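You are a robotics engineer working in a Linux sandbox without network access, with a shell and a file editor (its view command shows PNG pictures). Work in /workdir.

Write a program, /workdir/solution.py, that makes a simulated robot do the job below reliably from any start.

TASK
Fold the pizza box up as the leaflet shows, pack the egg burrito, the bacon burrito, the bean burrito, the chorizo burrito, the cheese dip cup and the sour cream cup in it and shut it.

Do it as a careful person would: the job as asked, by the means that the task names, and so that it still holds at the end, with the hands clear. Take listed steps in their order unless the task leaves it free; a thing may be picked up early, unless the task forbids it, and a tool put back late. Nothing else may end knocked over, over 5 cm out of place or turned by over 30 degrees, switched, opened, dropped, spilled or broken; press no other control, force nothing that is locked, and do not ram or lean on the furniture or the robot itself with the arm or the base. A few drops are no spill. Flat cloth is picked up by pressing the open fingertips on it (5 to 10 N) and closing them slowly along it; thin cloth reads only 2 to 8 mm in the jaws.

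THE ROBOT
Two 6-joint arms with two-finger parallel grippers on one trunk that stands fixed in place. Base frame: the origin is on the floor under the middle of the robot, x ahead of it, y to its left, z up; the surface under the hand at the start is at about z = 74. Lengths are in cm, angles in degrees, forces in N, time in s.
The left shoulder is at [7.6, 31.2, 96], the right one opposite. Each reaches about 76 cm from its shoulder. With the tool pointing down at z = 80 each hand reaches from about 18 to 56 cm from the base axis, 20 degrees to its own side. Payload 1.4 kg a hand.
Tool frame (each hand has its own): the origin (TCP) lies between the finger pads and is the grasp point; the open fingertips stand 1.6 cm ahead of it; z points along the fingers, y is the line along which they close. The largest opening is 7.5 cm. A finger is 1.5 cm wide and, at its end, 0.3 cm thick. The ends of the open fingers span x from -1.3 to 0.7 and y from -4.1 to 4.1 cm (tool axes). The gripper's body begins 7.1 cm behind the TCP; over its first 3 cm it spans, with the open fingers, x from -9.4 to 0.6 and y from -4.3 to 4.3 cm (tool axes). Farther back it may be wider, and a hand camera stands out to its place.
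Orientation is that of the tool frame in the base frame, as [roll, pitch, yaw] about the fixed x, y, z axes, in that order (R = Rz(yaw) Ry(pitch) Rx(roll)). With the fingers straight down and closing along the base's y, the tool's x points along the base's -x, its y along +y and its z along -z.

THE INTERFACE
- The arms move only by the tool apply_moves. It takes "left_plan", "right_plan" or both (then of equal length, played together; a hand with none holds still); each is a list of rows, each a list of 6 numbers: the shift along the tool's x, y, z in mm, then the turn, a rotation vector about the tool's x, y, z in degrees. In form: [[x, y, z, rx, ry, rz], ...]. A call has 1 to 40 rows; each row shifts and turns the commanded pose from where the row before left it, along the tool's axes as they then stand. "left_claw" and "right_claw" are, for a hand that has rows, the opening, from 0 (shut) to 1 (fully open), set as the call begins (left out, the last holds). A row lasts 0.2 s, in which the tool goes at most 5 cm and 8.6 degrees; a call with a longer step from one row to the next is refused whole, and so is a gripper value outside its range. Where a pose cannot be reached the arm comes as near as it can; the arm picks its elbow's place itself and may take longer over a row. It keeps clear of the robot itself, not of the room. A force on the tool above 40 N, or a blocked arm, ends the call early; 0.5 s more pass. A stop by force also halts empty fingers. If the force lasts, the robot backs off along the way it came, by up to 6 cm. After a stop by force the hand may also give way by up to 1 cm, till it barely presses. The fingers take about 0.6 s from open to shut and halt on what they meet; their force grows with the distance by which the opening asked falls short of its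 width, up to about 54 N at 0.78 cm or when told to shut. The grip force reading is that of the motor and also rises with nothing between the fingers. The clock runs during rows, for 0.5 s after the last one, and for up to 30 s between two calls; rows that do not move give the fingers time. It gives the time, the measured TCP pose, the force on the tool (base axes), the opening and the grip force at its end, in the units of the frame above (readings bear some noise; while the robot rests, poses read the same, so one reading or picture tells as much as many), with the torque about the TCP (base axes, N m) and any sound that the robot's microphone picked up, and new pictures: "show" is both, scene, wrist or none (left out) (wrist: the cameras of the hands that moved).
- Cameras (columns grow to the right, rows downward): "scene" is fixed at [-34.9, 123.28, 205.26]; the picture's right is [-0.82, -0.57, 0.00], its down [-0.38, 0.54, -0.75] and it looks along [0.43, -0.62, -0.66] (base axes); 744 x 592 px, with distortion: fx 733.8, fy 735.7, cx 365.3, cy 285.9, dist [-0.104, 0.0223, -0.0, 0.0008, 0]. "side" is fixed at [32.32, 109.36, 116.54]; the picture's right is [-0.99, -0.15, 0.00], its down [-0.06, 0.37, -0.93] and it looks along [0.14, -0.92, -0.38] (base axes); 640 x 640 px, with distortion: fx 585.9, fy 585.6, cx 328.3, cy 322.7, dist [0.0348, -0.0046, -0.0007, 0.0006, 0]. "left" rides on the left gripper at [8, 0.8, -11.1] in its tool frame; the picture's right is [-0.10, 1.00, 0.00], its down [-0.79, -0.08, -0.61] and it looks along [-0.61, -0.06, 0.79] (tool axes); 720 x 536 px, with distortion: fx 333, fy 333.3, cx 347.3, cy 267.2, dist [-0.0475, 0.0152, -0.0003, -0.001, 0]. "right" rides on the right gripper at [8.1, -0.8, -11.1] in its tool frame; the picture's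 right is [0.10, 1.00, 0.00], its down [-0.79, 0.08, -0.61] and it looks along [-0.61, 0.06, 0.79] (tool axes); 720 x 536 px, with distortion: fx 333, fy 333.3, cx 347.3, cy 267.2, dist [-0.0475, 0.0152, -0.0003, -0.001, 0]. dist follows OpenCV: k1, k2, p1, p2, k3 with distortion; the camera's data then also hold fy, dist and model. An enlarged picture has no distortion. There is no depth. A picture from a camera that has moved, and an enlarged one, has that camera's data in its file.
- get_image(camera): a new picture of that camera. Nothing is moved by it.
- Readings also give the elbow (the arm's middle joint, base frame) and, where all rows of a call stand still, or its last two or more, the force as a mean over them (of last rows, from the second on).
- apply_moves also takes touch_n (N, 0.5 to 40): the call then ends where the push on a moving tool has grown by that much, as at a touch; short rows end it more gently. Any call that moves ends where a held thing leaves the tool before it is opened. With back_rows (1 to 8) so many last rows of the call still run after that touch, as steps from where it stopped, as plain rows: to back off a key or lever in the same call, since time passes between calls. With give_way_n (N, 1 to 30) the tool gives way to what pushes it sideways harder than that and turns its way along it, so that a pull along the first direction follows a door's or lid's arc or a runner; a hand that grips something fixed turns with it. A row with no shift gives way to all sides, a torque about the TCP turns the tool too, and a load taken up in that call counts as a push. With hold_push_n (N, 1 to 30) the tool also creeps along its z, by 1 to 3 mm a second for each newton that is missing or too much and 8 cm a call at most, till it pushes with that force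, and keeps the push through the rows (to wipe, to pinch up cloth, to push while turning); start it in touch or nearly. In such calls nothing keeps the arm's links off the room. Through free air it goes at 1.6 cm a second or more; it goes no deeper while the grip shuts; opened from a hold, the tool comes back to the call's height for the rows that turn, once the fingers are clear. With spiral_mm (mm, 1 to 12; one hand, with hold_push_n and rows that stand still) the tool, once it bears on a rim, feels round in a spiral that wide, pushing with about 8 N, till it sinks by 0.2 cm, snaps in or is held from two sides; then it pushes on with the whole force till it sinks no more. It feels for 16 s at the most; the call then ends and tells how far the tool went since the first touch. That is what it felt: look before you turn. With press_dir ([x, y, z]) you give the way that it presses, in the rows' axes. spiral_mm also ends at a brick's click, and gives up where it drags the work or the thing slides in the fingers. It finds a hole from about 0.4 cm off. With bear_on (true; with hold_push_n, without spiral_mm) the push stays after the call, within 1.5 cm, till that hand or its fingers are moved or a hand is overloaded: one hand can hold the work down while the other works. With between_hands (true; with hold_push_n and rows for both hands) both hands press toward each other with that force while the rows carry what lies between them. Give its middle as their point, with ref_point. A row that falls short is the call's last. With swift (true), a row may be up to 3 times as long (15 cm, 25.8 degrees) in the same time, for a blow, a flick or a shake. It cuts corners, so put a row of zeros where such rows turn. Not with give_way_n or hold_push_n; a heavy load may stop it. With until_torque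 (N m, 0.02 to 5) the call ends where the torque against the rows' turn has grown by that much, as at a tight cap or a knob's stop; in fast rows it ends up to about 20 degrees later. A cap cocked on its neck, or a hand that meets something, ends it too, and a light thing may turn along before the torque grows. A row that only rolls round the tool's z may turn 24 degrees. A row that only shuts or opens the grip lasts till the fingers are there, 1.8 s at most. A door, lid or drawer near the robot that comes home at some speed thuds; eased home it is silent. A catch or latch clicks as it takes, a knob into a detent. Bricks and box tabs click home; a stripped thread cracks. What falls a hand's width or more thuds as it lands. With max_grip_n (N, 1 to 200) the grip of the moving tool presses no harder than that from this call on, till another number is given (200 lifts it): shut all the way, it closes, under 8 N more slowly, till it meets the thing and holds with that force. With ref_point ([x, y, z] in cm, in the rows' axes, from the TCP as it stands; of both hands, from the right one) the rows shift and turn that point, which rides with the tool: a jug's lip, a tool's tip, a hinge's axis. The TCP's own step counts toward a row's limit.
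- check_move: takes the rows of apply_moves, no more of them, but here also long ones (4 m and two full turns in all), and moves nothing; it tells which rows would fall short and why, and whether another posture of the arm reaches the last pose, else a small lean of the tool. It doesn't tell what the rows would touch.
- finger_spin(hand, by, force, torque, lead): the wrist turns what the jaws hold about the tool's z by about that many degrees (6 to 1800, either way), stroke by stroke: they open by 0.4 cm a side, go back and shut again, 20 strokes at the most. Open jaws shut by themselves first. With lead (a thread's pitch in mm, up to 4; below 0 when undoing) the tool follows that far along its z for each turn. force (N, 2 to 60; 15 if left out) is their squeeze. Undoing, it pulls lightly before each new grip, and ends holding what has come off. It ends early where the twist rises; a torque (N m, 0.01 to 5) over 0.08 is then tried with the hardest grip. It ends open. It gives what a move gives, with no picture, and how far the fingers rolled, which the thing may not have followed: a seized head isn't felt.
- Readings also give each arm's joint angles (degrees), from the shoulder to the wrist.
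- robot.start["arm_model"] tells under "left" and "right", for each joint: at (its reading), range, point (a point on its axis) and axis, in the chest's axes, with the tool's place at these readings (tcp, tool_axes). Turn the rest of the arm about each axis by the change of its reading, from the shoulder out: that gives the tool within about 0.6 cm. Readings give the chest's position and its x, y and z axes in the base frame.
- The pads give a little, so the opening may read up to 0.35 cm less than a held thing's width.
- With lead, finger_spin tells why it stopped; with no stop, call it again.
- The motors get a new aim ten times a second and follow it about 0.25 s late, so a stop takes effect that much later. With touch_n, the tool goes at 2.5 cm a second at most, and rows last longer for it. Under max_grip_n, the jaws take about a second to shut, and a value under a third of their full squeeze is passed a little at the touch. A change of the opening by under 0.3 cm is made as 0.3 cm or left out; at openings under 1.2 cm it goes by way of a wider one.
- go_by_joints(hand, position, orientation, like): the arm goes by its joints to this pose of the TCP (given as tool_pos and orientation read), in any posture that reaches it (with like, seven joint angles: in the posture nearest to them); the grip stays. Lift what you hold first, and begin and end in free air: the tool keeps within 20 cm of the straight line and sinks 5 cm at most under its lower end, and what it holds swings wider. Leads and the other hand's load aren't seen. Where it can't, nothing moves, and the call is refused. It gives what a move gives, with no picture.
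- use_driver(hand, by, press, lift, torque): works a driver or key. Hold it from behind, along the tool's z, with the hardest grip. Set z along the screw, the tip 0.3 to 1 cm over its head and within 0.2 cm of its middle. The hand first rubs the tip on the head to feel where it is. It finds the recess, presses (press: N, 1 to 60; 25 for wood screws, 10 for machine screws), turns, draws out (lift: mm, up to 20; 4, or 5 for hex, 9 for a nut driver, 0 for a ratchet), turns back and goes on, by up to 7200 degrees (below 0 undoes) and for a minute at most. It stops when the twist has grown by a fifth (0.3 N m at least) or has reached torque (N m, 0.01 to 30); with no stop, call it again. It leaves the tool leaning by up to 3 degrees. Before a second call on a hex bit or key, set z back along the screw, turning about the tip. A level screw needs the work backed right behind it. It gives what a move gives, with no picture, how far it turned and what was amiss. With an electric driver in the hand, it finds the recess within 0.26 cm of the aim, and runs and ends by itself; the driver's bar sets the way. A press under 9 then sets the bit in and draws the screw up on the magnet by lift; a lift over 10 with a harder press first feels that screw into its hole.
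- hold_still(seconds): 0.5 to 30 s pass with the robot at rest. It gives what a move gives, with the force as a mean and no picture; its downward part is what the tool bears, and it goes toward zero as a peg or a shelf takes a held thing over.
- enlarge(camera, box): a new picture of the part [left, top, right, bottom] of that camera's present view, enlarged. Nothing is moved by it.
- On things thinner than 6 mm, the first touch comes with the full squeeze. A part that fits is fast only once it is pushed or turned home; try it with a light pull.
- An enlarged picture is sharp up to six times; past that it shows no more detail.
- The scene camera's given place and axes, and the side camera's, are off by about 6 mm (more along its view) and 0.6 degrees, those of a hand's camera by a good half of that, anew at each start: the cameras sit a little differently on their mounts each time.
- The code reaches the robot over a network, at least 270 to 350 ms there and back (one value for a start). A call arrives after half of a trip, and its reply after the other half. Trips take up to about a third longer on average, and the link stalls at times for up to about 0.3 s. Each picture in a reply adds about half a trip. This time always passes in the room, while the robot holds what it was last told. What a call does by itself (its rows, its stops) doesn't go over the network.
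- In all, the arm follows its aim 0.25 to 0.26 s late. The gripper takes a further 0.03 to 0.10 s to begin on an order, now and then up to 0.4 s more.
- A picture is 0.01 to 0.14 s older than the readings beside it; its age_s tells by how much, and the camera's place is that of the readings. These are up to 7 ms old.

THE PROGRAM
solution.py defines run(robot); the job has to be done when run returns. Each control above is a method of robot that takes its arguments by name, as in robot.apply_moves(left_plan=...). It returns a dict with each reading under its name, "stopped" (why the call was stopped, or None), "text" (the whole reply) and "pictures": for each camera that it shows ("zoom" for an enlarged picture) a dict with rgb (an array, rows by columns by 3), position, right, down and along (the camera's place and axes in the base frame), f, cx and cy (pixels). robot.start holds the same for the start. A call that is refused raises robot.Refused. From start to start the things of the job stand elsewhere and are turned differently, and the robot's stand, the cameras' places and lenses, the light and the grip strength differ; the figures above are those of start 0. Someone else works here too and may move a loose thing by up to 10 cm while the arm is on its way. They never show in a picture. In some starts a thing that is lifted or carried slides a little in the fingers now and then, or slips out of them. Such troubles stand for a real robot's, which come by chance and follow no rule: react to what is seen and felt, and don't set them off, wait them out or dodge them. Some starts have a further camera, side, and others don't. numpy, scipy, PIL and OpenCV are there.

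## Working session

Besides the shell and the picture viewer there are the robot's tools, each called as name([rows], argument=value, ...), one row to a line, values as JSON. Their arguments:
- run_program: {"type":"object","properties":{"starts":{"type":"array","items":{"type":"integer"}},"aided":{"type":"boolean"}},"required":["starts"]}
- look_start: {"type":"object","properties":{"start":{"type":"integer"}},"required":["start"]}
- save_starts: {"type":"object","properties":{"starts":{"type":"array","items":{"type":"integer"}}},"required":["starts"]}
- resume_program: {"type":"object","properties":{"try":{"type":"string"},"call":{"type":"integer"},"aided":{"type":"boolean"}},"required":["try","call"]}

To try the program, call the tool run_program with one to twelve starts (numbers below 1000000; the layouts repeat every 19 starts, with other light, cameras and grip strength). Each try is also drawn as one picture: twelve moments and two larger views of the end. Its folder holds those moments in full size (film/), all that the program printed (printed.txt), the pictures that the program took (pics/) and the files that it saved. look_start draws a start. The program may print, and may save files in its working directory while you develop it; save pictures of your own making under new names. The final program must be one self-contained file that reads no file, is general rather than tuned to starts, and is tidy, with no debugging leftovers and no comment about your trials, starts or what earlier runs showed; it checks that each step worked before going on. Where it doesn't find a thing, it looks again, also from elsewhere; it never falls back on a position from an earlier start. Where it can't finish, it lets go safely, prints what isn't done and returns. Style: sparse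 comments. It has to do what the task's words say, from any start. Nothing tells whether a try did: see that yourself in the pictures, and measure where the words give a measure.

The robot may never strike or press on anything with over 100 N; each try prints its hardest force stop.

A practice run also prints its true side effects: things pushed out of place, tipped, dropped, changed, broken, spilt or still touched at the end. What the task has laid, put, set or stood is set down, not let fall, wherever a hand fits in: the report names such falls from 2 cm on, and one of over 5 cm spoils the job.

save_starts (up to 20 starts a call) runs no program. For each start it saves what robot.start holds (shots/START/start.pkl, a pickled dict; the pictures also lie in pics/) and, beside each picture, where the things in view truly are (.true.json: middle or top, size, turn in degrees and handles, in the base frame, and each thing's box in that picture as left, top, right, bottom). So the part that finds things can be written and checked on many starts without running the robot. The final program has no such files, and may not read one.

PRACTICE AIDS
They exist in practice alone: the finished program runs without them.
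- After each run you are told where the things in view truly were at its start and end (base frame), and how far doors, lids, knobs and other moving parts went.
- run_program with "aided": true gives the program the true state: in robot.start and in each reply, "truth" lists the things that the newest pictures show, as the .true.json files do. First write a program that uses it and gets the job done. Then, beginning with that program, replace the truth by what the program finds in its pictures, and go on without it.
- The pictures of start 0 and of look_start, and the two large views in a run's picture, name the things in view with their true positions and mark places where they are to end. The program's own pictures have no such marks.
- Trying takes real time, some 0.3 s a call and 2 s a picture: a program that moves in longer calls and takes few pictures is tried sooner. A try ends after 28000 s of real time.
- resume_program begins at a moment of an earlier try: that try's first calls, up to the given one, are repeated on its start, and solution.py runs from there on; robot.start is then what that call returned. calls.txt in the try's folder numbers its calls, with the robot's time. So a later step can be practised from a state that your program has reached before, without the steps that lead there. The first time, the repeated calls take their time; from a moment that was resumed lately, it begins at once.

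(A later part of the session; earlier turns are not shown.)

```bash
cd /workdir; cat dev/src/5_eyes.py; cat dev/aid.py
```

```text
# ---------------------------------------------------------------- looking

# High poses of the left hand for a look round: x, y, z, lean and where it points to.
LOOKOUTS = ((29, 28, 98, 5, -35), (33, 12, 99, 12, -15), (32, 24, 100, 38, -10), (34, 44, 100, 24, 0), (28, 46, 98, 0, 20))
GROUND = np.column_stack(grid(range(0, 90), range(-80, 80), [TABLE])).reshape(90, 160, 3)


def merit(fits):
    return sum(fit.agree - fit.disagree for fit in fits)


def near_edge(bare):
    """The line along which the table begins, from a map of where it was seen."""
    y = np.arange(-55, 56)
    first = (bare[:-2] & bare[1:-1] & bare[2:])[:, y + 80].argmax(0) - .5
    lines = np.column_stack(grid(np.linspace(-.15, .15, 31), np.arange(5, 35, .5)))
    beyond = first - lines[:, :1] * y - lines[:, 1:]
    return lines[(np.maximum(1.2 - abs(beyond), 0) - .3 * (beyond > 1.2)).sum(1).argmax()]


def in_sight(cameras, points):
    """How well each hand camera sees each point; the fingers hide part of the picture's lower half."""
    local = at(inverse(cameras)[:, None], points)
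    across, down = np.moveaxis(local[..., :2] / np.maximum(local[..., 2:], 1), -1, 0)
    return ((abs(across) < 1) & (down > -.76)) * np.where(down < -.15, 1, .4 * (down < .3))


class Eyes(Cell):
    """Finding the things, and keeping the model of the box true."""

    def view(self, arm):
        view = View(self.robot.get_image(camera=arm.name)['pictures'][arm.name], arm)
        arm.mount = view.mount
        for each in self.arms:
            view.hide(*each.balls(each.joints(each.pose)[0], each.opening))
        return view

    def watch(self, arm, point, distance, heading=None):
        """A view from a hand that points at the point."""
        R, lean = stances((0, 12, 24, 36, 48))
        farther = np.array([0, 5, 11.])[:, None]
        ways = touch(point, R, UP * (distance + farther[..., None])).reshape(-1, 1, 4, 4)
        if heading is None:
            steep = unit(pos(ways @ arm.mount) - point)[..., 2].reshape(len(farther), -1)
            cost = norm(rotvec(rot(arm.pose).T @ R)) * .004 + 6 * (1 - steep)
        else:
            cost = 2 - 2 * R[:, :, 0] @ turn(UP, heading)[:, 0]
        self.travel(arm, ways[self.pick_way(arm, ways, (lean * .03 + farther * .15 + cost).ravel(), opening=7.5, free=0), 0], 7.5)
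        return self.view(arm)

    def look_round(self, aside=0.):
        views = []
        for arm in self.arms:
            self.park(self.other(arm))
            for x, y, z, lean, toward in LOOKOUTS:
                goal = pose((x, y * arm.side, z), upright(180 + toward * arm.side + aside, lean, toward * arm.side + aside))
                if self.room(arm, goal[None], 7.5, free=0)[0] > 0:
                    self.travel(arm, goal, 7.5)
                    views.append(self.view(arm))
        return views

    def tune(self, views):
        """Calibrate both arms on views of the flat blank. Tells whether most of the views agree afterwards."""
        for arm in self.arms:
            shifts = [shift for shift in (mount_shift(view) for view in views if view.arm is arm) if shift is not None]
            arm.shift = np.median(shifts, 0) if shifts else arm.shift
        spread = np.concatenate([[3, 3, 3, 1.5, 1.5, 1], np.zeros(6 + len(NAMES))])
        for first in (0, 2, 4):
            state = np.concatenate([np.zeros(6), self.place, self.angles])
            fits = [(view, fit_box(view, state, spread, (40, 28, 20, 14, 10, 7, 5, 3.5, 2.5, 2, 1.6)[first:])) for view in views]
            fits = [(view, fit) for view, fit in fits if fit.agree > 60 and fit.disagree < .25 * fit.agree]
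            self.place = calibrate(self.arms, fits, self.place)
            for view in views:
                view.locate()
        errors = [[norm(fit.state[3:6]) for view, fit in fits if view.arm is arm] for arm in self.arms]
        return all(len(error) > 1 and np.percentile(error, 75) < 1.1 for error in errors)

    def explore(self):
        """Find the blank, the leaflet and the food, and calibrate the arms."""
        for aside in (0, 20, -20):
            views = self.look_round(aside)
            for arm in self.arms:
                table = np.hstack([view.sample(GROUND[28:72, 28:140].reshape(-1, 3)) for view in views if view.arm is arm])
                table = table[:2, table[2] > -.45]
                arm.white[:2] += np.median(table[:, table[0] < np.percentile(table[0], 10) + .15], 1)
            start = np.concatenate([place_of((40, 0, 0)), self.angles])
            self.place = cover_box(views, start, np.concatenate([[4, 5, 0, 0, 0, 10], self.angles * 0]), self.random)[:6]
            self.tune(views)
            foot, sketches = find_leaflet(views)
            if sketches < 5:
                continue
            self.leaflet = flat(*foot) @ LEAFLET @ pose(U * 15.5), np.array([15.5, 21.3, .3])
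            for arm, along in ((self.right, (-15, 12)), (self.left, (33, 12))):
                for u, v, heading in ((-12, along[0], 140), (12, along[0], 90), (12, along[1], 220), (-12, along[1], 270)):
                    views.append(self.watch(arm, at(self.box, (u, v, 0)), 11, heading * arm.side))
                self.park(arm)
            if self.tune(views):
                break
        else:
            raise Failed('the blank and the leaflet could not be made out')
        self.leaflet = flat(*find_leaflet(views)[0]) @ LEAFLET @ pose(U * 15.5), self.leaflet[1]
        self.items = {name: self.guesses(views, name)[0] for name in SIZES}
        warmth, _, light, _ = np.stack([view.sample(GROUND) for view in views], 1)
        self.bare = np.where(np.isfinite(light), np.where((light > -.55) & (warmth > -.09), 1, -1), 0).sum(0) > 0
        self.edge = near_edge(self.bare)
        for name in SIZES:
            self.seek(name, views)

    def guesses(self, views, name):
        """Where the views show the thing, the likeliest spot first."""
        found, guesses = [find_item(view, name, (47, 0), (35, 70), self.leaflet) for view in views], []
        for spot, _ in sorted(found, key=lambda one: -one[1] * sum(like ** 4 for other, like in found if norm((other - one[0])[:2]) < 3)):
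            if all(norm((spot - other)[:2]) > 4 for other in guesses):
                guesses.append(spot)
        return guesses[:3]

    def confirm(self, name, guess, least=.55):
        arm = self.left if guess[1] > 5 else self.right
        if self.other(arm).side * pos(self.other(arm).pose)[1] < 30:
            self.park(self.other(arm))
        for distance in (13, 18):
            spot, like = find_item(self.watch(arm, (*guess[:2], TABLE + 2), distance), name, guess, 13, self.leaflet)
            if like > least:
                self.items[name] = spot
                if norm((spot - guess)[:2]) < 4:
                    return True
                guess = spot
        return False

    def seek(self, name, views=()):
        """Find a thing by a close look: where it was last seen, else wherever a look round shows it."""
        if name in self.items and self.confirm(name, self.items[name]):
            return
        for aside, least in ((0, .55), (20, .48), (-20, .4)):
            views = views or self.look_round(aside)
            if any(self.confirm(name, guess, least) for guess in self.guesses(views, name)):
                return
            views = ()
        raise Failed(f'the {name} could not be found')

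    def spread(self, loose=()):
        """How far the box's place and angles may be from what is thought."""
        stirred = (self.angles > 4) | np.isin(NAMES, EARS) & (max(map(self.angle, SIDES)) > 80)
        held = [*self.firm, *(('back', 'lid') if abs(self.place[3]) > 1 else ())]
        angles = np.where(np.isin(NAMES, loose), 15, 3 * stirred) * ~np.isin(NAMES, held)
        return np.array([1, 1, 0, 0, 0, 2, *angles], float)

    def match(self, views, start, spread):
        state, spread = np.concatenate([np.zeros(6), start]), np.concatenate([[.5, .5, .5, .25, .25, .25], spread])
        return [fit_box(view, state, spread) for view in views]

    def adopt(self, view, fits):
        """Take the box's place and angles from the fits, and the arm's error from that of the last view."""
        free = 6 + np.flatnonzero(np.diag(fits[0].doubt)[6:])
        weights = [np.linalg.inv(fit.doubt[np.ix_(free, free)]) for fit in fits]
        state = fits[-1].state.copy()
        state[free] = np.linalg.solve(sum(weights), sum(weight @ fit.state[free] for weight, fit in zip(weights, fits)))
        self.place, self.angles = state[PLACE], np.maximum(state[ANGLES], LEAST)
        view.arm.bias = rot(view.tool) @ state[3:6]

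    def aim(self, arm, way, panel='base'):
        """Look from the start of a way, and fit the way to where the panel is seen."""
        view, before, start = self.view(arm), self.frame(panel), np.concatenate([self.place, self.angles])
        fits = self.match([view], start, self.spread())
        if fits[0].disagree > .35 * fits[0].agree + 10:
            others = self.match([view], cover_box([view], start, self.spread(), self.random), self.spread())
            fits = others if merit(others) > max(merit(fits), 0) + 30 else fits
        if fits[0].agree > 20 and merit(fits) > 0:
            self.adopt(view, fits)
        moved = self.frame(panel) @ inverse(before) @ way
        if norm(pos(moved) - pos(way)).max() > 2.5:
            raise Failed('the box has moved')
        return moved

    def telling(self, cameras, panel):
        """The share of the panel that each camera would see against the table, were its fold not as thought."""
        i = NAMES.index(panel)
        otherwise = np.where(np.isin(NAMES, panel), 60 * (self.angles[i] < 20), self.angles)
        frames = self.box @ panel_frames(np.array([self.angles, otherwise]))
        shares = 0
        for one, other in (frames, frames[::-1]):
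            points = at(one[i], CORNERS[i, :4] * .75 + CORNERS[i, :4].mean(0) * .25)
            depths = card_depth(other, (points - pos(cameras)[:, None]).reshape(-1, 3), np.repeat(pos(cameras), 4, 0))
            shares = shares + (np.isinf(depths).reshape(-1, 4) * in_sight(cameras, points)).mean(1) / 2
        return shares

    def overlook(self, arm, panels, earlier):
        """A view that takes in the base and the panels, from another side than the earlier ones."""
        corners = at((self.box @ panel_frames(self.angles))[:, None], CORNERS[:, :4])
        points = corners[np.isin(NAMES, ['base', *(panels or SIDES)])].reshape(-1, 3)
        R, lean = stances((0, 12, 24, 36, 48))
        far = np.array([26, 32, 38, 46.])[:, None, None]
        ways = touch(points.mean(0), R, (8 - .3 * far) * U + (far - 11) * UP).reshape(-1, 4, 4)
        cameras = np.array([*(view.camera() for view in earlier), *(ways @ arm.mount)])
        cost = 14 * (1 - in_sight(cameras, points).mean(1))
        for panel in panels:
            shares = self.telling(cameras, panel)
            cost -= 16 / len(panels) * np.minimum(shares + shares[:len(earlier)].sum() / 2, .3)
        for camera in cameras[:len(earlier)]:
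            cost += np.maximum(3 - norm(pos(cameras) - pos(camera)) / 8, 0)
        cost = cost[len(earlier):] + np.tile(lean * .02 + norm(rotvec(rot(arm.pose).T @ R)) * .004, len(far))
        self.travel(arm, ways[self.pick_way(arm, ways[:, None], cost - cost.min(), opening=7.5, free=0)], 7.5)
        return self.view(arm)

    def inspect(self, arm, *panels):
        """Gauge the box, and above all these panels, from two sides or more."""
        views = []
        for count in (2, 3, 4):
            while len(views) < count:
                views.append(self.overlook(arm, panels, views))
            spread = self.spread(panels if count == 2 else [name for name, angle in zip(NAMES, self.angles) if angle > 4 or name in panels])
            start = cover_box(views, np.concatenate([self.place, self.angles]), spread * (count - 1), self.random)
            for _ in range(2):
                fits = self.match(views, start, np.minimum(spread, 8))
                self.adopt(views[-1], fits)
                start = np.concatenate([self.place, self.angles])
            if merit(fits) > max(60, (1.05 - .1 * count) * sum(fit.agree for fit in fits)):
                return
"""practice harness: logging, truth, resume"""
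import sys,pickle,glob,time,builtins,copy,traceback
sys.path.insert(0,'/workdir/dev')
import core
from core import *
np.set_printoptions(suppress=True,precision=1,linewidth=200)
TN={'far side':'right side','near side':'left side','far front ear':'right front ear','far back ear':'right back ear','near front ear':'left front ear','near back ear':'left back ear','front':'front wall','top':'wall top','inner':'inner wall','back':'back wall','lid':'lid','far wing':'right lid wing','near wing':'left lid wing','flap':'lid flap'}
SHORT={n:''.join(w[0] for w in n.split()) if ' ' in n else n for n in NAMES}
_log=open('log.txt','w'); _txt=open('text.txt','w')
def log(*a): builtins.print(*a,file=_log,flush=True)
core.print=lambda *a,**k:(log('PRINT',*a),builtins.print(*a,**k))
def fmt(angles,least=1.5): return ' '.join(f'{SHORT[n]}={a:.0f}' for n,a in zip(NAMES,angles) if abs(a)>least)
class Spy:
    def __init__(s,robot):
        s.r=robot; s.start=robot.start; s.Refused=robot.Refused; s.n=0; s.truth={}; s.fresh=set(); s.take(robot.start); s.cell=None; s.t=robot.start['t']
    def take(s,r):
        if r.get('truth'): s.fresh={t['name'] for t in r['truth']}
        for t in r.get('truth') or []: s.truth[t['name']]=t
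        s.t=r.get('t',getattr(s,'t',0)) or getattr(s,'t',0)
    def __getattr__(s,name):
        def call(**k):
            r=getattr(s.r,name)(**k); s.n+=1; s.last=r; s.take(r); builtins.print('#',s.n,name,r['text'],file=_txt,flush=True)
            if name=='apply_moves':
                extra=[l for l in r['text'].split('\n') if l and not l.startswith(('left_','right_','t:','chest','head','left joints','right joints','stops so far'))]
                if extra: log('   TXT',s.n,extra)
            return r
        return call
    def state(s):
        t=s.truth.get('pizza box')
        if not t: return None,None
        return np.array([*t['centre'][:2],74,0,0,t['yaw']],float),np.array([s.truth.get('pizza box '+TN.get(n,''),{}).get('now',0) for n in NAMES],float)
    def items(s): return {n:np.array([*t['centre'][:2],t.get('yaw',0)],float) for n,t in s.truth.items() if n in SIZES}
class Logged:
    most={}; peek_cam=None; show=None; quiet=False; tag=''; peek=(); mute=0
    def __init__(s,robot,resume=None):
        s.spy=Spy(robot); s.old=None
        if robot.start['t']>0:
            for f in sorted(glob.glob('/workdir/runs/*/state.pkl'))[::-1]:
                S=[]; fh=open(f,'rb')
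                try:
                    while 1: S.append(pickle.load(fh))
                except EOFError: pass
                c=[x for x in S if x[0]<=robot.start['t']+.06]
                if c and robot.start['t']-c[-1][0]<8 and all(norm(robot.start[b.name+'_tool_pos']-pos(b.reading))<.3 for b in c[-1][2]['arms']):
                    s.old=c[-1]; log('resumed from',f,c[-1][1]); break
            else: log('resumed without state')
        super().__init__(s.spy); s.spy.cell=s
        if s.old:
            for a,b in zip(s.arms,s.old[2]['arms']): b.__dict__={**a.__dict__,**b.__dict__}
            s.__dict__.update(s.old[2])
        s.spy.n+=resume or 0
        s.fh=open('state.pkl','wb')
    def take_over(s,arm):
        if not s.old or hasattr(s,'fh'): super().take_over(arm)
    def save(s):
        pickle.dump((s.spy.t,s.spy.n,{k:v for k,v in s.__dict__.items() if k not in('robot','spy','fh','tag','quiet','old','mute','peek','seen','most','peek_cam','show','limit')}),s.fh); s.fh.flush()
    def move(s,arm,*a,**k):
        if s.spy.t>getattr(s,'limit',1e9): raise KeyboardInterrupt('time')
        ok=super().move(arm,*a,**k); s.save(); f=sys._getframe(1); names=[]
        while f and len(names)<2: names.append(f'{f.f_code.co_name}:{f.f_lineno}'); f=f.f_back
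        if s.peek and names[0].split(':')[0] in s.peek: cam=s.peek_cam or arm.name; s.robot.get_image(camera=cam); s.record(cam,s.spy.last['pictures'][cam]); s.save(); names[0]+=' ['+s.brief()+']'
        if not s.quiet:
            B=inverse(s.box) if s.place is not None else np.eye(4)
            log(f"#{s.spy.n} {'<'.join(names)} {arm.name[0]} tip={at(B@arm.pose,TIP)} F={rot(B)@arm.force()} w={arm.opening:.2f} g={arm.grip:.0f}"+('' if ok else ' STOP'))
        return ok
    def brief(s):
        pl,an=s.spy.state(); t=s.spy.truth['pizza box']
        return f"{pl[[0,1,5]]} t{t['tilt']} "+fmt([a if 'pizza box '+TN.get(n,'') in s.spy.fresh and (not s.show or n in s.show) else 0 for n,a in zip(NAMES,an)])
    def record(s,camera,picture,**more):
        arm=getattr(s,camera,None); p=dict(picture); p['rgb']=cv2.imencode('.jpg',p['rgb'],[cv2.IMWRITE_JPEG_QUALITY,97,cv2.IMWRITE_JPEG_SAMPLING_FACTOR,cv2.IMWRITE_JPEG_SAMPLING_FACTOR_444])[1]
        pickle.dump(dict(n=s.spy.n,camera=camera,picture=p,reading=arm and arm.reading,shift=arm and arm.shift,opening=arm and arm.opening,force=arm and arm.force(),truth=s.spy.state(),fresh=s.spy.fresh,items=s.spy.items(),raw=s.spy.truth.get('pizza box'),**more),open(f'look_{s.spy.n:04d}.pkl','wb'))
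def load(run,pat='*'):
    for f in sorted(glob.glob(f'/workdir/runs/{run}*/look_{pat}.pkl')):
        d=pickle.load(open(f,'rb')); d['picture']['rgb']=cv2.imdecode(d['picture']['rgb'],1); d['file']=f; yield d
_find=core.find_item
def _logged_find(view,name,middle,reach,leaflet):
    r=_find(view,name,middle,reach,leaflet)
    if np.max(reach)<13: log(f'   FIND {name} {reach} {r[0]} like={r[1]:.2f} el={unit(pos(view.camera())-(*middle[:2],77))[2]:.2f} was {middle}')
    return r
core.find_item=_logged_find
class J(Logged,Job):
    limit=2900
    def view(s,arm):
        v=super().view(arm); s.seen=s.spy.n; s.both=getattr(s,'both',set())|s.spy.fresh
        s.record(arm.name,s.spy.last['pictures'][arm.name],place=None if s.place is None else s.place.copy(),angles=s.angles.copy(),firm=s.firm,known=dict(s.items),arms=copy.deepcopy(s.arms)); s.save(); return v
    def true_text(s):
        pl,an=s.spy.state()
        if pl is None: return ''
        an=[a if 'pizza box '+TN.get(n,'') in s.spy.fresh else 0 for n,a in zip(NAMES,an)]
        return f" | TRUE {pl[[0,1,5]]} t{s.spy.truth['pizza box']['tilt']} {fmt(an)}"
    def match(s,*a):
        f=super().match(*a); s.fitted=[(int(x.agree),int(x.disagree)) for x in f]; return f
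    def aim(s,arm,way,*a):
        try: return super().aim(arm,way,*a)
        finally: s.save(); log(f'#{s.seen} AIM {arm.name[0]} {s.fitted} {s.spot} b={arm.bias} {fmt(s.angles)}'+s.true_text())
    def inspect(s,arm,*panels):
        s.both=set(); n=s.spy.n; before=(s.place.copy(),s.angles.copy()); super().inspect(arm,*panels); s.spy.fresh=s.both; s.save()
        pickle.dump((n,s.spy.n,panels,before,s.spy.state(),s.both),open(f'insp_{s.spy.n:04d}.pkl','wb'))
        log(f'#{s.seen} LOOK {arm.name[0]} {s.fitted} {s.spot} b={arm.bias} {fmt(s.angles)}'+s.true_text())
    def tune(s,views):
        ok=super().tune(views); log('TUNE',ok,len(views),s.spot,*[f'{a.offsets} {a.shift} {a.white*100}' for a in s.arms],s.true_text()); return ok
    def confirm(s,name,guess,*a):
        ok=super().confirm(name,guess,*a); log(f'#{s.seen} CONFIRM',name,ok,guess,s.items.get(name),'| TRUE',s.spy.items().get(name)); s.save(); return ok
    def choose(s,arm,ways,*a,**k):
        b,sc=super().choose(arm,ways,*a,**k); f=sys._getframe(1)
        if f.f_code.co_name=='pick_way': f=f.f_back
        if s.mute or f.f_code.co_name in('park','watch','overlook') and sc>-20: return b,sc
        R=rot(ways[b,min(1,ways.shape[1]-1)]); log(f'   choose {f.f_code.co_name} {arm.name[0]} {sc:.1f} z={np.round(R[:,2],2).tolist()} x={np.round(R[:,0],2).tolist()}'); return b,sc
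    def best_spot(s,*a):
        s.mute=1; r=super().best_spot(*a); s.mute=0; log('   spot',r); return r
    def transfer_plan(s,name,*a):
        r=super().transfer_plan(name,*a); G=flat(*s.items[name])@r[1]; log(f'   transfer {name} {r[0].name} ease={s.ease(name):.1f} z={G[:3,2].round(2).tolist()} roll={G[2,1]:.2f} from {s.items[name]} to {r[2]} | TRUE {s.spy.items().get(name)}'); return r
    def transfer(s,name,*a):
        try: return super().transfer(name,*a)
        finally:
            s.robot.get_image(camera='scene'); t=s.spy.truth.get(name,{}); log(f'#{s.spy.n} PUT {name} {s.items.get(name)} | TRUE {t.get("centre")} {t.get("yaw")} t{t.get("tilt")}'); s.save()
    def achieve(s,what,missing,step,*a,**k):
        def logged():
            log(f'STEP {what} #{s.spy.n} t={s.spy.t:.0f} cpu={time.process_time():.0f}'); count[0]+=1
            if count[0]>s.most.get(what.split()[0],99): raise KeyboardInterrupt(what)
            step()
        count=[0]
        return super().achieve(what,missing,logged,*a,**k)
    def stages(s,*names):
        try:
            for n in names: log(f'STAGE {n} #{s.spy.n} t={s.spy.t:.0f}'); getattr(s,n)()
            log(f'ALLDONE #{s.spy.n} t={s.spy.t:.0f} cpu={time.process_time():.0f}')
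        except (Failed,KeyboardInterrupt) as e: log('GAVE UP',e,f'#{s.spy.n}'); builtins.print('gave up',e)
        except Exception: log('CRASH',traceback.format_exc()); builtins.print(traceback.format_exc()[-400:])
```

```bash
cd /workdir; cat dev/src/9_pack.py; cat dev/lg dev/m
```

```text
# ---------------------------------------------------------------- the food

# Where each thing goes in the box frame.
BERTHS = dict(zip(BURRITOS + CUPS, [(-2.9, 7.6), (-2.9, 3.), (-2.9, -1.6), (-2.9, -6.2), (6., 4.2), (6., -3.6)]))


def grasps(name):
    """Tool poses for taking and for setting down a thing that stands at the origin, and what speaks against each."""
    if name in BURRITOS:
        heading, pitch, roll = grid((0, 180), range(-54, 55, 6), range(-48, 49, 6))
    else:
        heading, pitch, roll = grid(range(0, 360, 10), range(-55, 56, 5), (0, -9, 9, -17, 17))
    R = turn(UP, heading) @ turn(U, roll) @ turn(V, pitch) @ DOWN
    middle = UP * (1.8 if name in BURRITOS else 2.4)
    depth = np.minimum(.8, (1.65 - 2 * sin(abs(roll))) / cos(roll)) if name in BURRITOS else 1 / cos(pitch)
    spot = TIP - np.outer(depth, UP)
    level = turn(UP, heading) @ turn(V, pitch) @ DOWN
    return touch(middle, R, spot), touch(middle, level, spot), (pitch / 30) ** 2 + (roll / (20 if name in BURRITOS else 8)) ** 2


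def core_of(name):
    """The middles of balls that fill the thing."""
    return np.outer((-3.5, 0, 3.5) if name in BURRITOS else (0,), U) + UP * 1.9


def graded(room, cost):
    return np.minimum(room, 1.5) - cost + np.where(room < 0, room * 10 - 30, 0)


class Packer(Lid):
    """Moving the food."""

    def taking(self, arm, name, spot):
        """The score of each grasp for taking the thing up at the spot."""
        holds, _, cost = grasps(name)
        grips = flat(*spot) @ holds
        ways = np.stack([grips @ pose(UP * -7), grips, pose(UP * 3) @ grips], 1)
        return graded(self.room(arm, ways, 6., skip=[name], free=0, others=[]).min(1), cost)

    def ease(self, name):
        return max(self.taking(arm, name, self.items[name]).max() for arm in self.arms)

    def setting(self, arm, name, rests, berth):
        """The score of each of the tool's poses for setting the thing down."""
        ways = pose(np.outer([8, .9] if berth else [4, 0], UP)) @ rests[:, None]
        skip = [name, *(self.packed if berth else ())]
        return graded(self.room(arm, ways, 4.7 if berth else 6., skip=skip, free=6 * berth, others=[]).min(1), 0)

    def transfer_plan(self, name, spots, berth):
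        """The best hand, grasp, spot and last pose for moving the thing; earlier spots are preferred."""
        (holds, rests, _), plans = grasps(name), []
        for arm in self.arms:
            taking = self.taking(arm, name, self.items[name])
            few = np.argsort(-taking)[:400]
            for i, spot in enumerate(spots if taking.max() > -60 else ()):
                for extra in (0, 180) if name in BURRITOS else range(0, 360, 45):
                    ends = flat(*spot + UP * extra) @ rests[few]
                    scores = taking[few] + self.setting(arm, name, ends, berth) - i * .1
                    plans.append((scores.max(), arm, holds[few[scores.argmax()]], spot, ends[scores.argmax()]))
        score, arm, *plan = max(plans, key=lambda one: one[0], default=(-99, self.right))
        return arm, *self.viable(arm, (score, plan))

    def recheck(self, arm, name):
        """Look at the thing from the hand that is about to take it."""
        view, known = self.view(arm), self.items[name]
        spot, like = find_item(view, name, known, 12, self.leaflet)
        change = np.array([*(spot - known)[:2], (spot[2] - known[2] + 90) % 180 - 90])
        line = unit(pos(view.camera()) - (*known[:2], TABLE + 3))
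        if line[2] < .7 and like < (.3 if self.misses < 2 else .6):
            return
        if like < .3 or norm(change / [1, 1, 8]) > 3:
            self.seek(name)
            raise Failed(f'the {name} has moved')
        if line[2] < .7:
            # A grazing view tells little about the distance.
            along = unit(line * [1, 1, 0])
            change -= along * (change @ along) * (1 - line[2] ** 2)
        self.items[name] = known + change

    def take(self, arm, name, hold):
        """Grip the thing. A hand that is rolled sets its lower finger on the table and slides it up to the thing."""
        self.travel(arm, flat(*self.items[name]) @ hold @ pose(UP * -7), 7.)
        arm.bias = np.zeros(3)
        self.recheck(arm, name)
        grip = flat(*self.items[name]) @ hold
        rolled = abs(grip[2, 1]) > .3
        across = grip[:3, 1] * np.sign(grip[2, 1]) * rolled
        outward = unit(across * [1, 1, 0])
        above = pose(across * 1.5 - outward * 1.8) @ grip @ pose(UP * -3.5)
        self.move(arm, above @ pose(UP * -.5), opening=7. if rolled else 6.2)
        self.settle(arm, above)
        self.move(arm, arm.goal @ pose(UP * 3.5), 6)
        if rolled:
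            self.move(arm, pose(outward * 2.4) @ arm.goal, 6)
            self.move(arm, arm.pushing(pose(outward * .6) @ grip, -UP * 1.5), 5, 5.)
        self.move(arm, arm.goal, 9, 0, 5.5)
        arm.load = np.column_stack([at(inverse(hold), core_of(name)), np.full(len(core_of(name)), 2.2)])

    def deliver(self, arm, end, berth):
        """Lift the held thing and lower it at its end pose. Tells whether it got there."""
        with suppress(Failed):
            if self.move(arm, pose(UP * 3.5 - arm.pose[:3, 2] * [5, 5, 0]) @ arm.pose, 6) and arm.opening > 3:
                self.travel(arm, pose(UP * (8 if berth else 3)) @ end)
                self.settle(arm, pose(UP * (3.9 if berth else 3.1)) @ (self.aim(arm, end) if berth else end))
                return arm.opening > 3 and self.move(arm, pose(UP * -3) @ arm.goal, 5)
        return False

    def transfer(self, name, spots, berth=False):
        if self.ease(name) < .5:
            self.seek(name)
        arm, hold, spot, end = self.transfer_plan(name, spots, berth)
        self.park(self.other(arm))
        self.take(arm, name, hold)
        source = self.items.pop(name)
        done = self.deliver(arm, end, berth)
        if not done and arm.opening > 3:
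            self.deliver(arm, flat(*source) @ hold, False)
        arm.load, self.items[name] = None, spot if done else np.array([*pos(arm.pose)[:2], source[2]])
        self.set_grip(arm, arm.opening + .7 if done and berth else 6.2)
        self.move(arm, pose(UP * 7) @ arm.goal, 4)
        if not done:
            self.seek(name)
            raise Failed(f'the {name} did not get to its place')
        return arm

    def work_blocks(self):
        """Where the card and the hands go while the box is folded."""
        blocks = [(flat(*spot) @ pose(V * 9.5), np.array([18, 33.5, 9])) for spot in np.linspace(self.spot, FLAT_SPOT, 4)]
        return blocks + [(flat(38, 9, 0), np.array([22, 39, 9]))]

    def in_the_way(self):
        return [name for name, spot in self.items.items()
                if min(block_gap(at(flat(*spot), core_of(name)), 2.2, block) for block in self.work_blocks()) < 0]

    def set_aside(self, name, blocks):
        """Move the thing to a free part of the table within easy reach, outside the blocks."""
        side = 1 if self.items[name][1] > 8 else -1
        spots = np.column_stack(grid(range(24, 60, 2), np.arange(20, 64, 2) * side, range(0, 180, 30 if name in BURRITOS else 180)))
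        cores = at(flat(*spots.T)[:, None], core_of(name))
        gap = np.min([block_gap(cores, 2.2, block) for block in [self.leaflet, *self.item_blocks([name])]], 0)
        outside = np.min([block_gap(cores, 2.2, block) for block in blocks], 0)
        x, y, _ = np.moveaxis(at(flat(*spots.T)[:, None], RING * 7.5) - GROUND[0, 0], -1, 0).round().astype(int)
        cost = (np.maximum(abs(norm(spots[:, :2] - (6, 30 * side)) - 40) - 5, 0) * .2 + norm(spots[:, :2] - self.items[name][:2]) * .04
                + np.maximum(4.5 - gap, 0) * 3 + np.maximum(1.5 - outside, 0) * 4
                + np.maximum(12 - self.bare[x, y].sum(1), 0) ** 2 * .5 + 100 * (gap < 1))
        self.transfer(name, spots[np.argsort(cost)[:12:2]])

    def clear_one(self):
        self.set_aside(max(self.in_the_way(), key=self.ease), self.work_blocks())

    def berth(self, name):
        return np.array([*at(self.box, np.array([*BERTHS[name], 0]))[:2], self.place[5]])

    def pack(self, name):
        """Put the thing in its berth; one that is hard to reach is first fetched nearer and taken anew."""
        if self.ease(name) < -1:
            self.set_aside(name, [(self.box @ pose(V * 9.5), np.array([15, 27, 9]))])
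        arm = self.transfer(name, [self.berth(name)], True)
        if find_item(self.view(arm), name, self.items[name], 2.5, self.leaflet)[1] < .1:
            self.seek(name)
        if norm((self.items[name] - self.berth(name))[:2]) < 2.5:
            self.packed.append(name)
#!/usr/bin/env python3
# usage: lg run_startN [lo:hi] [regex to keep] [regex to drop]
import sys,re,glob
a=sys.argv[1:]+['']*3
lo,hi=map(int,(a[1] or '0:99999').split(':'))
for d in sorted(glob.glob('/workdir/runs/'+a[0]),key=lambda d:(d.split('_')[0],int(re.findall(r'\d+',d)[-1]))):
    print('==',d.split('/')[-1]); n=0
    for l in open(d+'/log.txt'):
        m=re.match(r'#(\d+)',l) or re.match(r'(?:STEP|STAGE).*#(\d+)',l)
        if m: n=int(m.group(1))
        if lo<=n<=hi and re.search(a[2] or '.',l) and not re.search(a[3] or r'^#\d+ travel(?!.*STOP)',l):
            l=re.sub(r'\[ +','[',l.rstrip()); l=re.sub(r' +',' ',l); l=re.sub(r':\d+','',l); print(l[:260])
#!/usr/bin/env python3
# usage: m [run] [first:last] [cols] [width]  -> /tmp/a.png from look_*.pkl
import sys,glob,pickle,cv2,numpy as np
sys.path.insert(0,'/workdir/dev')
from viz import sheet,label
a=sys.argv[1:]+[None]*4
d=sorted(glob.glob(f'/workdir/runs/{a[0] if a[0] not in(None,"-") else ""}*'))[-1]
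lo,hi=map(int,(a[1] or '0:9999').split(':')); ims=[]
for f in sorted(glob.glob(d+'/look_*.pkl')):
    n=int(f[-8:-4])
    if lo<=n<=hi:
        x=pickle.load(open(f,'rb')); ims.append(label(np.ascontiguousarray(cv2.imdecode(x['picture']['rgb'],1)[...,::-1]),f"{n} {x['camera'][0]}"))
sheet(ims,int(a[2] or 4),int(a[3] or 360)); print(d,len(ims))
```

```bash
cd /workdir; for s in 13 15; do echo == $s; dev/lg 080_start$s 0:9999 'STEP|LOOK|PRINT|TXT|GAVE' | cut -c1-260 | tail -22; done
```

```text
== 13
#223 LOOK l [(241, 22), (206, 36)] [41.7 -3.5 7.5] b=[0. -0. -0.1] fs=61 ns=72 | TRUE [41.7 -3.7 7. ] t0 fs=62 ns=71
STEP moving the box #223 t=555 cpu=69
#235 LOOK l [(263, 4), (248, 5)] [35.8 -0.1 11.9] b=[-0. -0. 0.1] fs=62 ns=72 | TRUE [35.9 -0.1 11. ] t0 fs=62 ns=71
STEP squaring the side walls #235 t=580 cpu=72
#293 LOOK r [(260, 6), (194, 2)] [36.2 0.3 11.5] b=[0. -0. -0.1] fs=83 ns=83 fbe=2 | TRUE [35.9 -0.1 11. ] t0 fs=82 ns=83
STEP folding the front ears #293 t=696 cpu=92
#319 LOOK r [(314, 11), (307, 18)] [36.1 0.2 11.6] b=[0. 0. -0.1] fs=83 ns=84 ffe=83 nfe=83 | TRUE [35.9 -0.1 11. ] t0 fs=82 ns=82 ffe=77 nfe=76
STEP raising the front wall #319 t=778 cpu=99
#340 LOOK r [(277, 10), (186, 32)] [36. 0.4 9.9] b=[0. 0. 0.] fs=85 ns=79 ffe=80 fbe=-2 nfe=83 front=45 top=4 | TRUE [35.8 0. 9. ] t0 ns=78 ffe=79 nfe=76 front=45
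STEP locking the front wall #340 t=839 cpu=102
#405 LOOK r [(146, 34), (350, 20), (277, 3)] [35.5 0.9 8. ] b=[-0. -0. 0.1] fs=80 ns=76 ffe=60 fbe=3 nfe=85 nbe=-2 front=14 top=21 inner=56 | TRUE [35.4 0.4 8. ] t0 ns=76 ffe=60 nfe=59 front=13 top=30 inner=48
STEP locking the front wall #405 t=987 cpu=111
 TXT 429 ['stopped in row 8 (right hand): the held thing left the tool; the commanded pose is now the measured one']
PRINT locking the front wall: a stop made both hands give way
#442 LOOK r [(309, 48), (219, 10)] [34. 2.5 11.3] b=[-0. -0. 0.1] fs=85 ns=85 ffe=61 fbe=-2 nfe=85 nbe=-2 front=15 top=64 inner=11 | TRUE [33.7 2.5 11. ] t0 ns=79 ffe=76 nfe=61 front=13 top=30 inner=49
STEP locking the front wall #442 t=1082 cpu=118
#455 LOOK l [(202, 11), (206, 5)] [35.4 0.6 8.8] b=[-0. 0. 0.1] fs=82 ns=79 ffe=61 nfe=85 front=12 top=62 inner=9 | TRUE [35.4 0.6 8. ] t0 fs=82 ns=79 inner=48
 TXT 466 ['stopped in row 8 (right hand): the held thing left the tool; the commanded pose is now the measured one']
PRINT locking the front wall: a stop made both hands give way
#481 LOOK r [(303, 32), (219, 25), (258, 8)] [34.2 2.3 10.3] b=[0. -0. 0.1] fs=82 ns=76 ffe=77 fbe=-3 nfe=81 front=13 top=55 inner=21 | TRUE [34. 2. 10.] t0 ns=75 ffe=78 nfe=63 front=13 top=30 inner=49
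STEP locking the front wall #481 t=1178 cpu=128
GAVE UP locking the front wall #481
== 15
#233 LOOK r [(241, 2), (302, 1)] [37.7 0.2 0.5] b=[-0. 0. 0.1] fs=70 ns=71 | TRUE [37.9 -0.2 0. ] t0 fs=67 ns=71
STEP squaring the side walls #233 t=577 cpu=66
#291 LOOK r [(354, 38), (328, 5)] [37.5 0.4 0.3] b=[-0. 0. -0.] fs=85 ns=84 fbe=2 nfe=-3 | TRUE [37.8 -0.2 -1. ] t0 ns=85 nfe=-8 nbe=-8
STEP folding the front ears #291 t=698 cpu=87
#317 LOOK r [(331, 12), (231, 20)] [37.4 0.3 -0.2] b=[-0. 0. 0.1] fs=84 ns=85 ffe=78 nfe=79 | TRUE [37.6 -0.2 -1. ] t0 ns=84 ffe=76 nfe=77 nbe=-8
STEP raising the front wall #317 t=782 cpu=95
#338 LOOK r [(205, 35), (353, 19)] [37.4 0.6 0.8] b=[0. -0. 0.] fs=82 ns=83 ffe=77 nfe=79 nbe=-4 front=45 top=2 | TRUE [37.6 0.1 0. ] t0 ns=85 ffe=76 nfe=82 front=44
STEP locking the front wall #338 t=844 cpu=99
 TXT 363 ["right hand out of reach, approached as far as the arm can: row 1 (row 1: the arm can't take that pose from this posture; short by 0.0 cm and 3.0 degrees)"]
PRINT locking the front wall: the right hand could not reach its aim
#375 LOOK r [(283, 23), (258, 17)] [37.2 0.5 1.3] b=[-0. 0. -0.1] fs=85 ns=86 ffe=78 fbe=2 nfe=78 nbe=-5 front=52 top=55 inner=43 | TRUE [37.6 0.1 0. ] t0 fs=82 ns=85 ffe=82 nfe=84 front=54 top=32 inner=65
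STEP locking the front wall #375 t=938 cpu=105
 TXT 401 ['stopped in row 5 (right hand): the held thing left the tool; the commanded pose is now the measured one']
PRINT locking the front wall: a stop made both hands give way
#416 LOOK r [(227, 30), (355, 56), (226, 16)] [36.8 1.4 -0.9] b=[0. -0. 0.] fs=84 ns=86 ffe=60 fbe=3 nfe=72 nbe=-9 top=42 inner=53 | TRUE [37.1 1. -2. ] t0 fs=82 ns=85 ffe=59 nfe=66 top=30 inner=65
STEP locking the front wall #416 t=1037 cpu=113
#428 LOOK r [(306, 5), (343, 3)] [37.6 -0.2 0.3] b=[-0. 0. -0.] fs=83 ns=85 ffe=59 fbe=3 nfe=71 nbe=-8 top=40 inner=52 | TRUE [37.8 -0.7 -1. ] t0 fs=82 ns=86 ffe=60 nfe=66 top=30 inner=65
 TXT 440 ['stopped in row 8 (right hand): the held thing left the tool; the commanded pose is now the measured one']
PRINT locking the front wall: a stop made both hands give way
#453 LOOK r [(330, 39), (244, 38)] [37.3 -0.3 0.5] b=[-0. -0. 0.] fs=81 ns=84 ffe=59 fbe=-3 nfe=71 nbe=-8 top=43 inner=54 | TRUE [37.8 -0.8 0. ] t0 fs=80 ns=80 ffe=76 nfe=73 top=32 inner=65
STEP locking the front wall #453 t=1126 cpu=121
GAVE UP locking the front wall #453
```

```bash
cd /workdir; dev/lg 080_start13 340:405; dev/lg 080_start15 338:402
```

```text
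== 080_start13
#340 LOOK r [(277, 10), (186, 32)] [36. 0.4 9.9] b=[0. 0. 0.] fs=85 ns=79 ffe=80 fbe=-2 nfe=83 front=45 top=4 | TRUE [35.8 0. 9. ] t0 ns=78 ffe=79 nfe=76 front=45
STEP locking the front wall #340 t=839 cpu=102
 choose front_way r 1.3 z=[-0.44, 0.16, -0.88] x=[-0.88, -0.26, 0.39]
 choose front_way r 1.3 z=[-0.44, 0.16, -0.88] x=[-0.88, -0.26, 0.39]
 choose press_way l 1.8 z=[0.0, 0.0, -1.0] x=[0.5, 0.87, 0.0]
#343 press<lock_front l tip=[3.6 13.6 0.1] F=[0.3 -0.1 -19.4] w=0.00 g=36
 choose front_way r 1.3 z=[-0.44, 0.16, -0.88] x=[-0.88, -0.26, 0.39]
#345 AIM r [(125, 28)] [35.7 0.6 9.8] b=[0. -0. -0.1] fs=84 ns=77 ffe=80 nfe=83 front=44 top=4 | TRUE [35.8 0. 9. ] t0 fs=82
#347 roll_over [[35.8 0.1 9. ] t0 front=96 top=53 inner=17]<lock_front r tip=[-5.9 -9.8 6.5] F=[-3.8 1.7 -13.2] w=6.59 g=0
#349 roll_over [[35.8 0.1 9. ] t0 front=96 top=54 inner=19]<lock_front r tip=[-6. -9.4 6.4] F=[-5.9 -1.5 -19.1] w=5.63 g=1
#351 roll_over [[35.8 0.1 9. ] t0 front=96 top=55 inner=20]<lock_front r tip=[-6.1 -9.2 6.4] F=[-5.5 -3.9 -19.5] w=4.58 g=2
#353 roll_over [[35.8 0.1 9. ] t0 front=54 top=30 inner=8]<lock_front r tip=[-6.2 -22.4 4.7] F=[0.9 -0.5 1.1] w=6.59 g=0
#355 roll_over [[35.8 0.1 9. ] t0 top=30 inner=8]<lock_front r tip=[-5.9 -24.4 9.7] F=[0.5 -0.5 1. ] w=6.59 g=0
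 choose front_way r 0.2 z=[-0.44, 0.16, -0.88] x=[-0.88, -0.26, 0.39]
#357 AIM r [(117, 47)] [35.7 0.6 9.7] b=[0. 0. -0.1] fs=81 ns=77 ffe=80 nfe=83 front=55 top=35 inner=14 | TRUE [35.8 0.1 9. ] t0 nfe=79 top=30 inner=8
#359 roll_over [[35.7 0.1 9. ] t0 front=91 top=28 inner=67]<lock_front r tip=[-5.9 -10.3 5.7] F=[-4.3 0.8 -14.5] w=6.58 g=0
#361 roll_over [[35.7 0.1 9. ] t0 front=91 top=28 inner=85]<lock_front r tip=[-6. -10.1 4.9] F=[-3.8 -1.9 -13.7] w=5.62 g=2
#363 roll_over [[35.7 0.1 9. ] t0 front=88 top=34 inner=91]<lock_front r tip=[-6. -10.1 4.5] F=[-3.4 -3.4 -12.5] w=4.54 g=2
#365 roll_over [[35.7 0.1 9. ] t0 front=31 top=26 inner=42]<lock_front r tip=[-6.2 -18.2 7.7] F=[0.5 -0.6 0.4] w=6.66 g=0
#367 roll_over [[35.7 0.1 9. ] t0 top=23 inner=38]<lock_front r tip=[-5.7 -20.2 12.7] F=[0.8 -0.5 0.7] w=6.64 g=0
 choose front_way r 0.3 z=[-0.44, 0.16, -0.88] x=[-0.88, -0.26, 0.39]
#369 AIM r [(144, 68)] [35.7 -0.2 9.8] b=[0. 0. -0.1] fs=83 ns=83 ffe=80 nfe=83 front=47 top=36 inner=15 | TRUE [35.7 0.1 9. ] t0 nfe=78 top=23 inner=38
#371 roll_over [[35.7 0.1 9. ] t0 front=4 top=38 inner=61]<lock_front r tip=[-6. -12.4 2.5] F=[-0.3 3.7 -1.4] w=6.69 g=2
#373 roll_over [[35.7 0.1 9. ] t0 front=4 top=38 inner=60]<lock_front r tip=[-6.1 -13. 2.3] F=[-1.3 2.8 -3.6] w=5.60 g=1
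#375 roll_over [[35.7 0.1 9. ] t0 front=3 top=37 inner=58]<lock_front r tip=[-6.1 -13.6 2.3] F=[-1.2 2.8 -3.9] w=4.51 g=0
#376 lock_front<logged r tip=[-6.2 -13.7 3.3] F=[-1.4 7. -2.6] w=3.38 g=24
#377 lock_front<logged r tip=[-6.2 -13.7 3.3] F=[-1.3 7.1 -2.5] w=3.34 g=50
#378 lock_front<logged r tip=[-6.4 -13.9 2.2] F=[-6.1 6.4 -10.3] w=3.34 g=51
#379 lock_front<logged r tip=[-6.5 -14.1 1.6] F=[-9.5 6. -15.1] w=3.33 g=50
#380 lock_front<logged r tip=[-6.5 -14.1 1.5] F=[-13. 5.2 -20.8] w=3.33 g=50
#381 set_grip<lock_front r tip=[-6.5 -14.1 1.5] F=[-13.1 5.2 -20.9] w=3.33 g=50
#382 lock_front<logged r tip=[-6.4 -13.7 2.8] F=[-0.1 7.2 -0. ] w=3.38 g=28
#383 lock_front<logged r tip=[-6.4 -13.7 2.8] F=[-0.1 7.2 -0.2] w=3.34 g=50
#384 lock_front<logged r tip=[-6.6 -13.8 1.8] F=[-4.9 6.3 -8.2] w=3.34 g=51
#385 lock_front<logged r tip=[-6.5 -13.8 1.6] F=[-9.2 5.5 -14.7] w=3.34 g=51
#386 lock_front<logged r tip=[-6.8 -14. 1.3] F=[-14.1 4.6 -22.4] w=3.34 g=50
#387 set_grip<lock_front r tip=[-6.8 -14. 1.3] F=[-14.1 4.6 -22.4] w=3.34 g=50
#388 lock_front<logged r tip=[-6.5 -13.7 2.8] F=[0.4 7.2 0.4] w=3.38 g=28
#389 lock_front<logged r tip=[-6.5 -13.7 2.8] F=[0.3 7.2 0.1] w=3.34 g=51
#390 lock_front<logged r tip=[-6.6 -13.7 1.7] F=[-4.6 6.2 -7.7] w=3.34 g=51
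#391 lock_front<logged r tip=[-6.7 -13.7 1.6] F=[-8.9 5.4 -14.5] w=3.34 g=50
#392 lock_front<logged r tip=[-7. -13.9 1.2] F=[-14.7 4.3 -23.4] w=3.34 g=51
#393 set_grip<lock_front r tip=[-7. -13.9 1.2] F=[-14.7 4.3 -23.3] w=3.34 g=51
#394 lift_off<lock_front r tip=[-6.6 -14.3 1.8] F=[-1.5 0.8 -2.7] w=3.33 g=49
#395 set_grip<lift_off r tip=[-6.6 -14.3 1.8] F=[-1.6 0.8 -2.8] w=4.03 g=0
#396 lift_off<lock_front r tip=[-6.7 -14.3 7.1] F=[0.1 1. 0.5] w=4.03 g=0
#397 lift_off<lock_front l tip=[4. 14.4 0.5] F=[0.4 -0.2 -2.5] w=0.00 g=36
#398 lift_off<lock_front l tip=[4.2 14.2 6.2] F=[-0.2 -0.4 -0.1] w=0.00 g=36
#405 LOOK r [(146, 34), (350, 20), (277, 3)] [35.5 0.9 8. ] b=[-0. -0. 0.1] fs=80 ns=76 ffe=60 fbe=3 nfe=85 nbe=-2 front=14 top=21 inner=56 | TRUE [35.4 0.4 8. ] t0 ns=76 ffe=60 nfe=59 front=13 top=30 inner=48
STEP locking the front wall #405 t=987 cpu=111
 choose front_way r 1.5 z=[-0.44, 0.18, -0.88] x=[-0.89, -0.23, 0.39]
 choose front_way r 1.5 z=[-0.44, 0.18, -0.88] x=[-0.89, -0.23, 0.39]
== 080_start15
#338 LOOK r [(205, 35), (353, 19)] [37.4 0.6 0.8] b=[0. -0. 0.] fs=82 ns=83 ffe=77 nfe=79 nbe=-4 front=45 top=2 | TRUE [37.6 0.1 0. ] t0 ns=85 ffe=76 nfe=82 front=44
STEP locking the front wall #338 t=844 cpu=99
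 choose front_way r 1.5 z=[-0.41, 0.23, -0.88] x=[-0.91, -0.12, 0.39]
 choose front_way r 1.5 z=[-0.41, 0.23, -0.88] x=[-0.91, -0.12, 0.39]
 choose press_way l 1.8 z=[0.0, 0.0, -1.0] x=[0.5, 0.87, 0.0]
#341 press<lock_front l tip=[3.6 13.6 0.1] F=[1.1 -0.8 -19.3] w=0.00 g=38
 choose front_way r 1.5 z=[-0.41, 0.23, -0.88] x=[-0.91, -0.12, 0.39]
#343 AIM r [(139, 22)] [37. 0.8 0.9] b=[0. -0. -0.1] fs=80 ns=85 ffe=77 nfe=79 nbe=-4 front=44 top=2 | TRUE [37.6 0.1 0. ] t0 fs=77 nbe=-8
#345 roll_over [[37.6 0.1 0. ] t0 front=96 top=55 inner=16]<lock_front r tip=[-6. -9.8 6.3] F=[-3. 2. -11.9] w=6.56 g=0
#347 roll_over [[37.6 0.1 0. ] t0 front=95 top=56 inner=18]<lock_front r tip=[-6.2 -9.4 6.3] F=[-4.7 -0.8 -17.8] w=5.58 g=1
#349 roll_over [[37.6 0.1 0. ] t0 front=95 top=58 inner=19]<lock_front r tip=[-6.2 -9.2 6.2] F=[-5.2 -3.2 -18.7] w=4.52 g=3
#351 roll_over [[37.6 0.1 0. ] t0 front=54 top=32 inner=7]<lock_front r tip=[-6.4 -22.8 4.4] F=[1. -0.1 1.5] w=6.63 g=0
#353 roll_over [[37.6 0.1 0. ] t0 nbe=-8 top=32 inner=7]<lock_front r tip=[-6. -24.7 9.6] F=[0.2 -0. 0.5] w=6.63 g=0
 choose front_way r 1.5 z=[-0.41, 0.23, -0.88] x=[-0.91, -0.12, 0.39]
#355 AIM r [(142, 25)] [36.7 0.6 1.2] b=[0. 0. -0.1] fs=81 ns=82 ffe=77 nfe=79 nbe=-4 front=55 top=35 inner=14 | TRUE [37.6 0.1 0. ] t0 fs=80 nfe=80 top=32 inner=7
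#357 roll_over [[37.6 0.1 0. ] t0 front=91 top=32 inner=64]<lock_front r tip=[-6. -10.1 5.6] F=[-4.2 1.1 -14.2] w=6.63 g=0
#359 roll_over [[37.6 0.1 0. ] t0 front=90 top=33 inner=85]<lock_front r tip=[-6.1 -10.1 4.6] F=[-3.4 -1.6 -12.6] w=5.68 g=2
#361 roll_over [[37.6 0.1 0. ] t0 front=88 top=37 inner=92]<lock_front r tip=[-6.2 -9.9 4.2] F=[-2.4 -3.5 -10.7] w=4.52 g=3
#362 lock_front<logged r tip=[-6.4 -9.6 3.9] F=[-1.1 -1.2 -5.1] w=2.38 g=20
 TXT 363 ["right hand out of reach, approached as far as the arm can: row 1 (row 1: the arm can't take that pose from this posture; short by 0.0 cm and 3.0 degrees)"]
PRINT locking the front wall: the right hand could not reach its aim
#364 lift_off<let_go r tip=[-6.4 -10.3 4. ] F=[-1.5 0.6 -2.1] w=0.92 g=20
#365 set_grip<lift_off r tip=[-6.5 -9.8 4.2] F=[-2. -0.7 -3.4] w=4.52 g=0
#366 lift_off<let_go r tip=[-6.5 -10.1 9.8] F=[-3.4 -0.6 -3.8] w=4.52 g=0
#367 lift_off<let_go l tip=[4.7 13.8 0.6] F=[0.3 -0.4 -2.4] w=0.00 g=37
#368 lift_off<let_go l tip=[4.7 13.7 6. ] F=[-0.3 -0.5 0.6] w=0.00 g=37
#375 LOOK r [(283, 23), (258, 17)] [37.2 0.5 1.3] b=[-0. 0. -0.1] fs=85 ns=86 ffe=78 fbe=2 nfe=78 nbe=-5 front=52 top=55 inner=43 | TRUE [37.6 0.1 0. ] t0 fs=82 ns=85 ffe=82 nfe=84 front=54 top=32 inner=65
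STEP locking the front wall #375 t=938 cpu=105
 choose front_way r 1.5 z=[-0.41, 0.23, -0.88] x=[-0.91, -0.13, 0.39]
 choose front_way r 1.5 z=[-0.41, 0.23, -0.88] x=[-0.91, -0.13, 0.39]
 choose press_way l 1.8 z=[0.0, 0.0, -1.0] x=[0.0, 1.0, 0.0]
#378 press<lock_front l tip=[3.9 13.4 0. ] F=[0.8 -0.7 -18.9] w=0.00 g=38
 choose front_way r 1.5 z=[-0.41, 0.23, -0.88] x=[-0.91, -0.13, 0.39]
#380 AIM r [(135, 21)] [36.8 0.7 1.3] b=[0. -0. -0.2] fs=85 ns=87 ffe=78 fbe=2 nfe=78 nbe=-5 front=53 top=55 inner=43 | TRUE [37.6 0.1 0. ] t0 nfe=84 nbe=-8 front=54 top=32 inner=65
#382 roll_over [[37.6 0.1 0. ] t0 front=91 top=34 inner=72]<lock_front r tip=[-6. -9.2 4.6] F=[-2.6 -2.7 -11.2] w=6.63 g=2
#384 roll_over [[37.6 0.1 0. ] t0 front=91 top=33 inner=76]<lock_front r tip=[-6. -9. 4.5] F=[-3. -4.4 -11.7] w=5.68 g=2
#386 roll_over [[37.6 0.1 0. ] t0 front=90 top=26 inner=85]<lock_front r tip=[-5.9 -8.9 4.5] F=[-3.1 -5.2 -12.1] w=4.69 g=12
#388 roll_over [[37.6 0.1 0. ] t0 front=51 top=32 inner=65]<lock_front r tip=[-6.3 -15.6 6.5] F=[-0.1 -0.3 0.5] w=6.56 g=0
#390 roll_over [[37.6 0.1 0. ] t0 front=51 top=32 inner=65]<lock_front r tip=[-6.1 -17.5 11.6] F=[0.3 -0.2 0.5] w=6.56 g=0
 choose front_way r 1.5 z=[-0.41, 0.23, -0.88] x=[-0.91, -0.13, 0.39]
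#392 AIM r [(147, 26)] [36.9 0.2 1.1] b=[-0. 0. -0.1] fs=84 ns=86 ffe=78 fbe=2 nfe=78 nbe=-5 front=53 top=35 inner=14 | TRUE [37.6 0.1 0. ] t0 fs=82 nfe=82 top=32 inner=65
#394 roll_over [[37.6 0.1 0. ] t0 top=41 inner=90]<lock_front r tip=[-6.1 -11.9 2.6] F=[-0.4 2.6 -1.6] w=6.60 g=1
#396 roll_over [[37.6 0.1 0. ] t0 top=40 inner=90]<lock_front r tip=[-6.2 -12.6 2.1] F=[-0.7 1.9 -2.6] w=5.61 g=1
#398 roll_over [[37.6 0.1 0. ] t0 top=40 inner=90]<lock_front r tip=[-6.3 -13.2 2. ] F=[-0.8 1.8 -2.7] w=4.52 g=2
#399 lock_front<logged r tip=[-6.3 -13.1 3. ] F=[-1.6 5.3 -2.5] w=3.03 g=23
#400 lock_front<logged r tip=[-6.2 -14.1 3.7] F=[-2.4 7.4 -4.8] w=0.99 g=18
 TXT 401 ['stopped in row 5 (right hand): the held thing left the tool; the commanded pose is now the measured one']
PRINT locking the front wall: a stop made both hands give way
#402 lift_off<let_go r tip=[-6.6 -14.8 3.9] F=[-0.1 -0.6 0. ] w=0.65 g=0
```

```bash
cd /workdir; dev/m 080_start13 345:404 5 330
```

```text
/workdir/runs/080_start13 18
```

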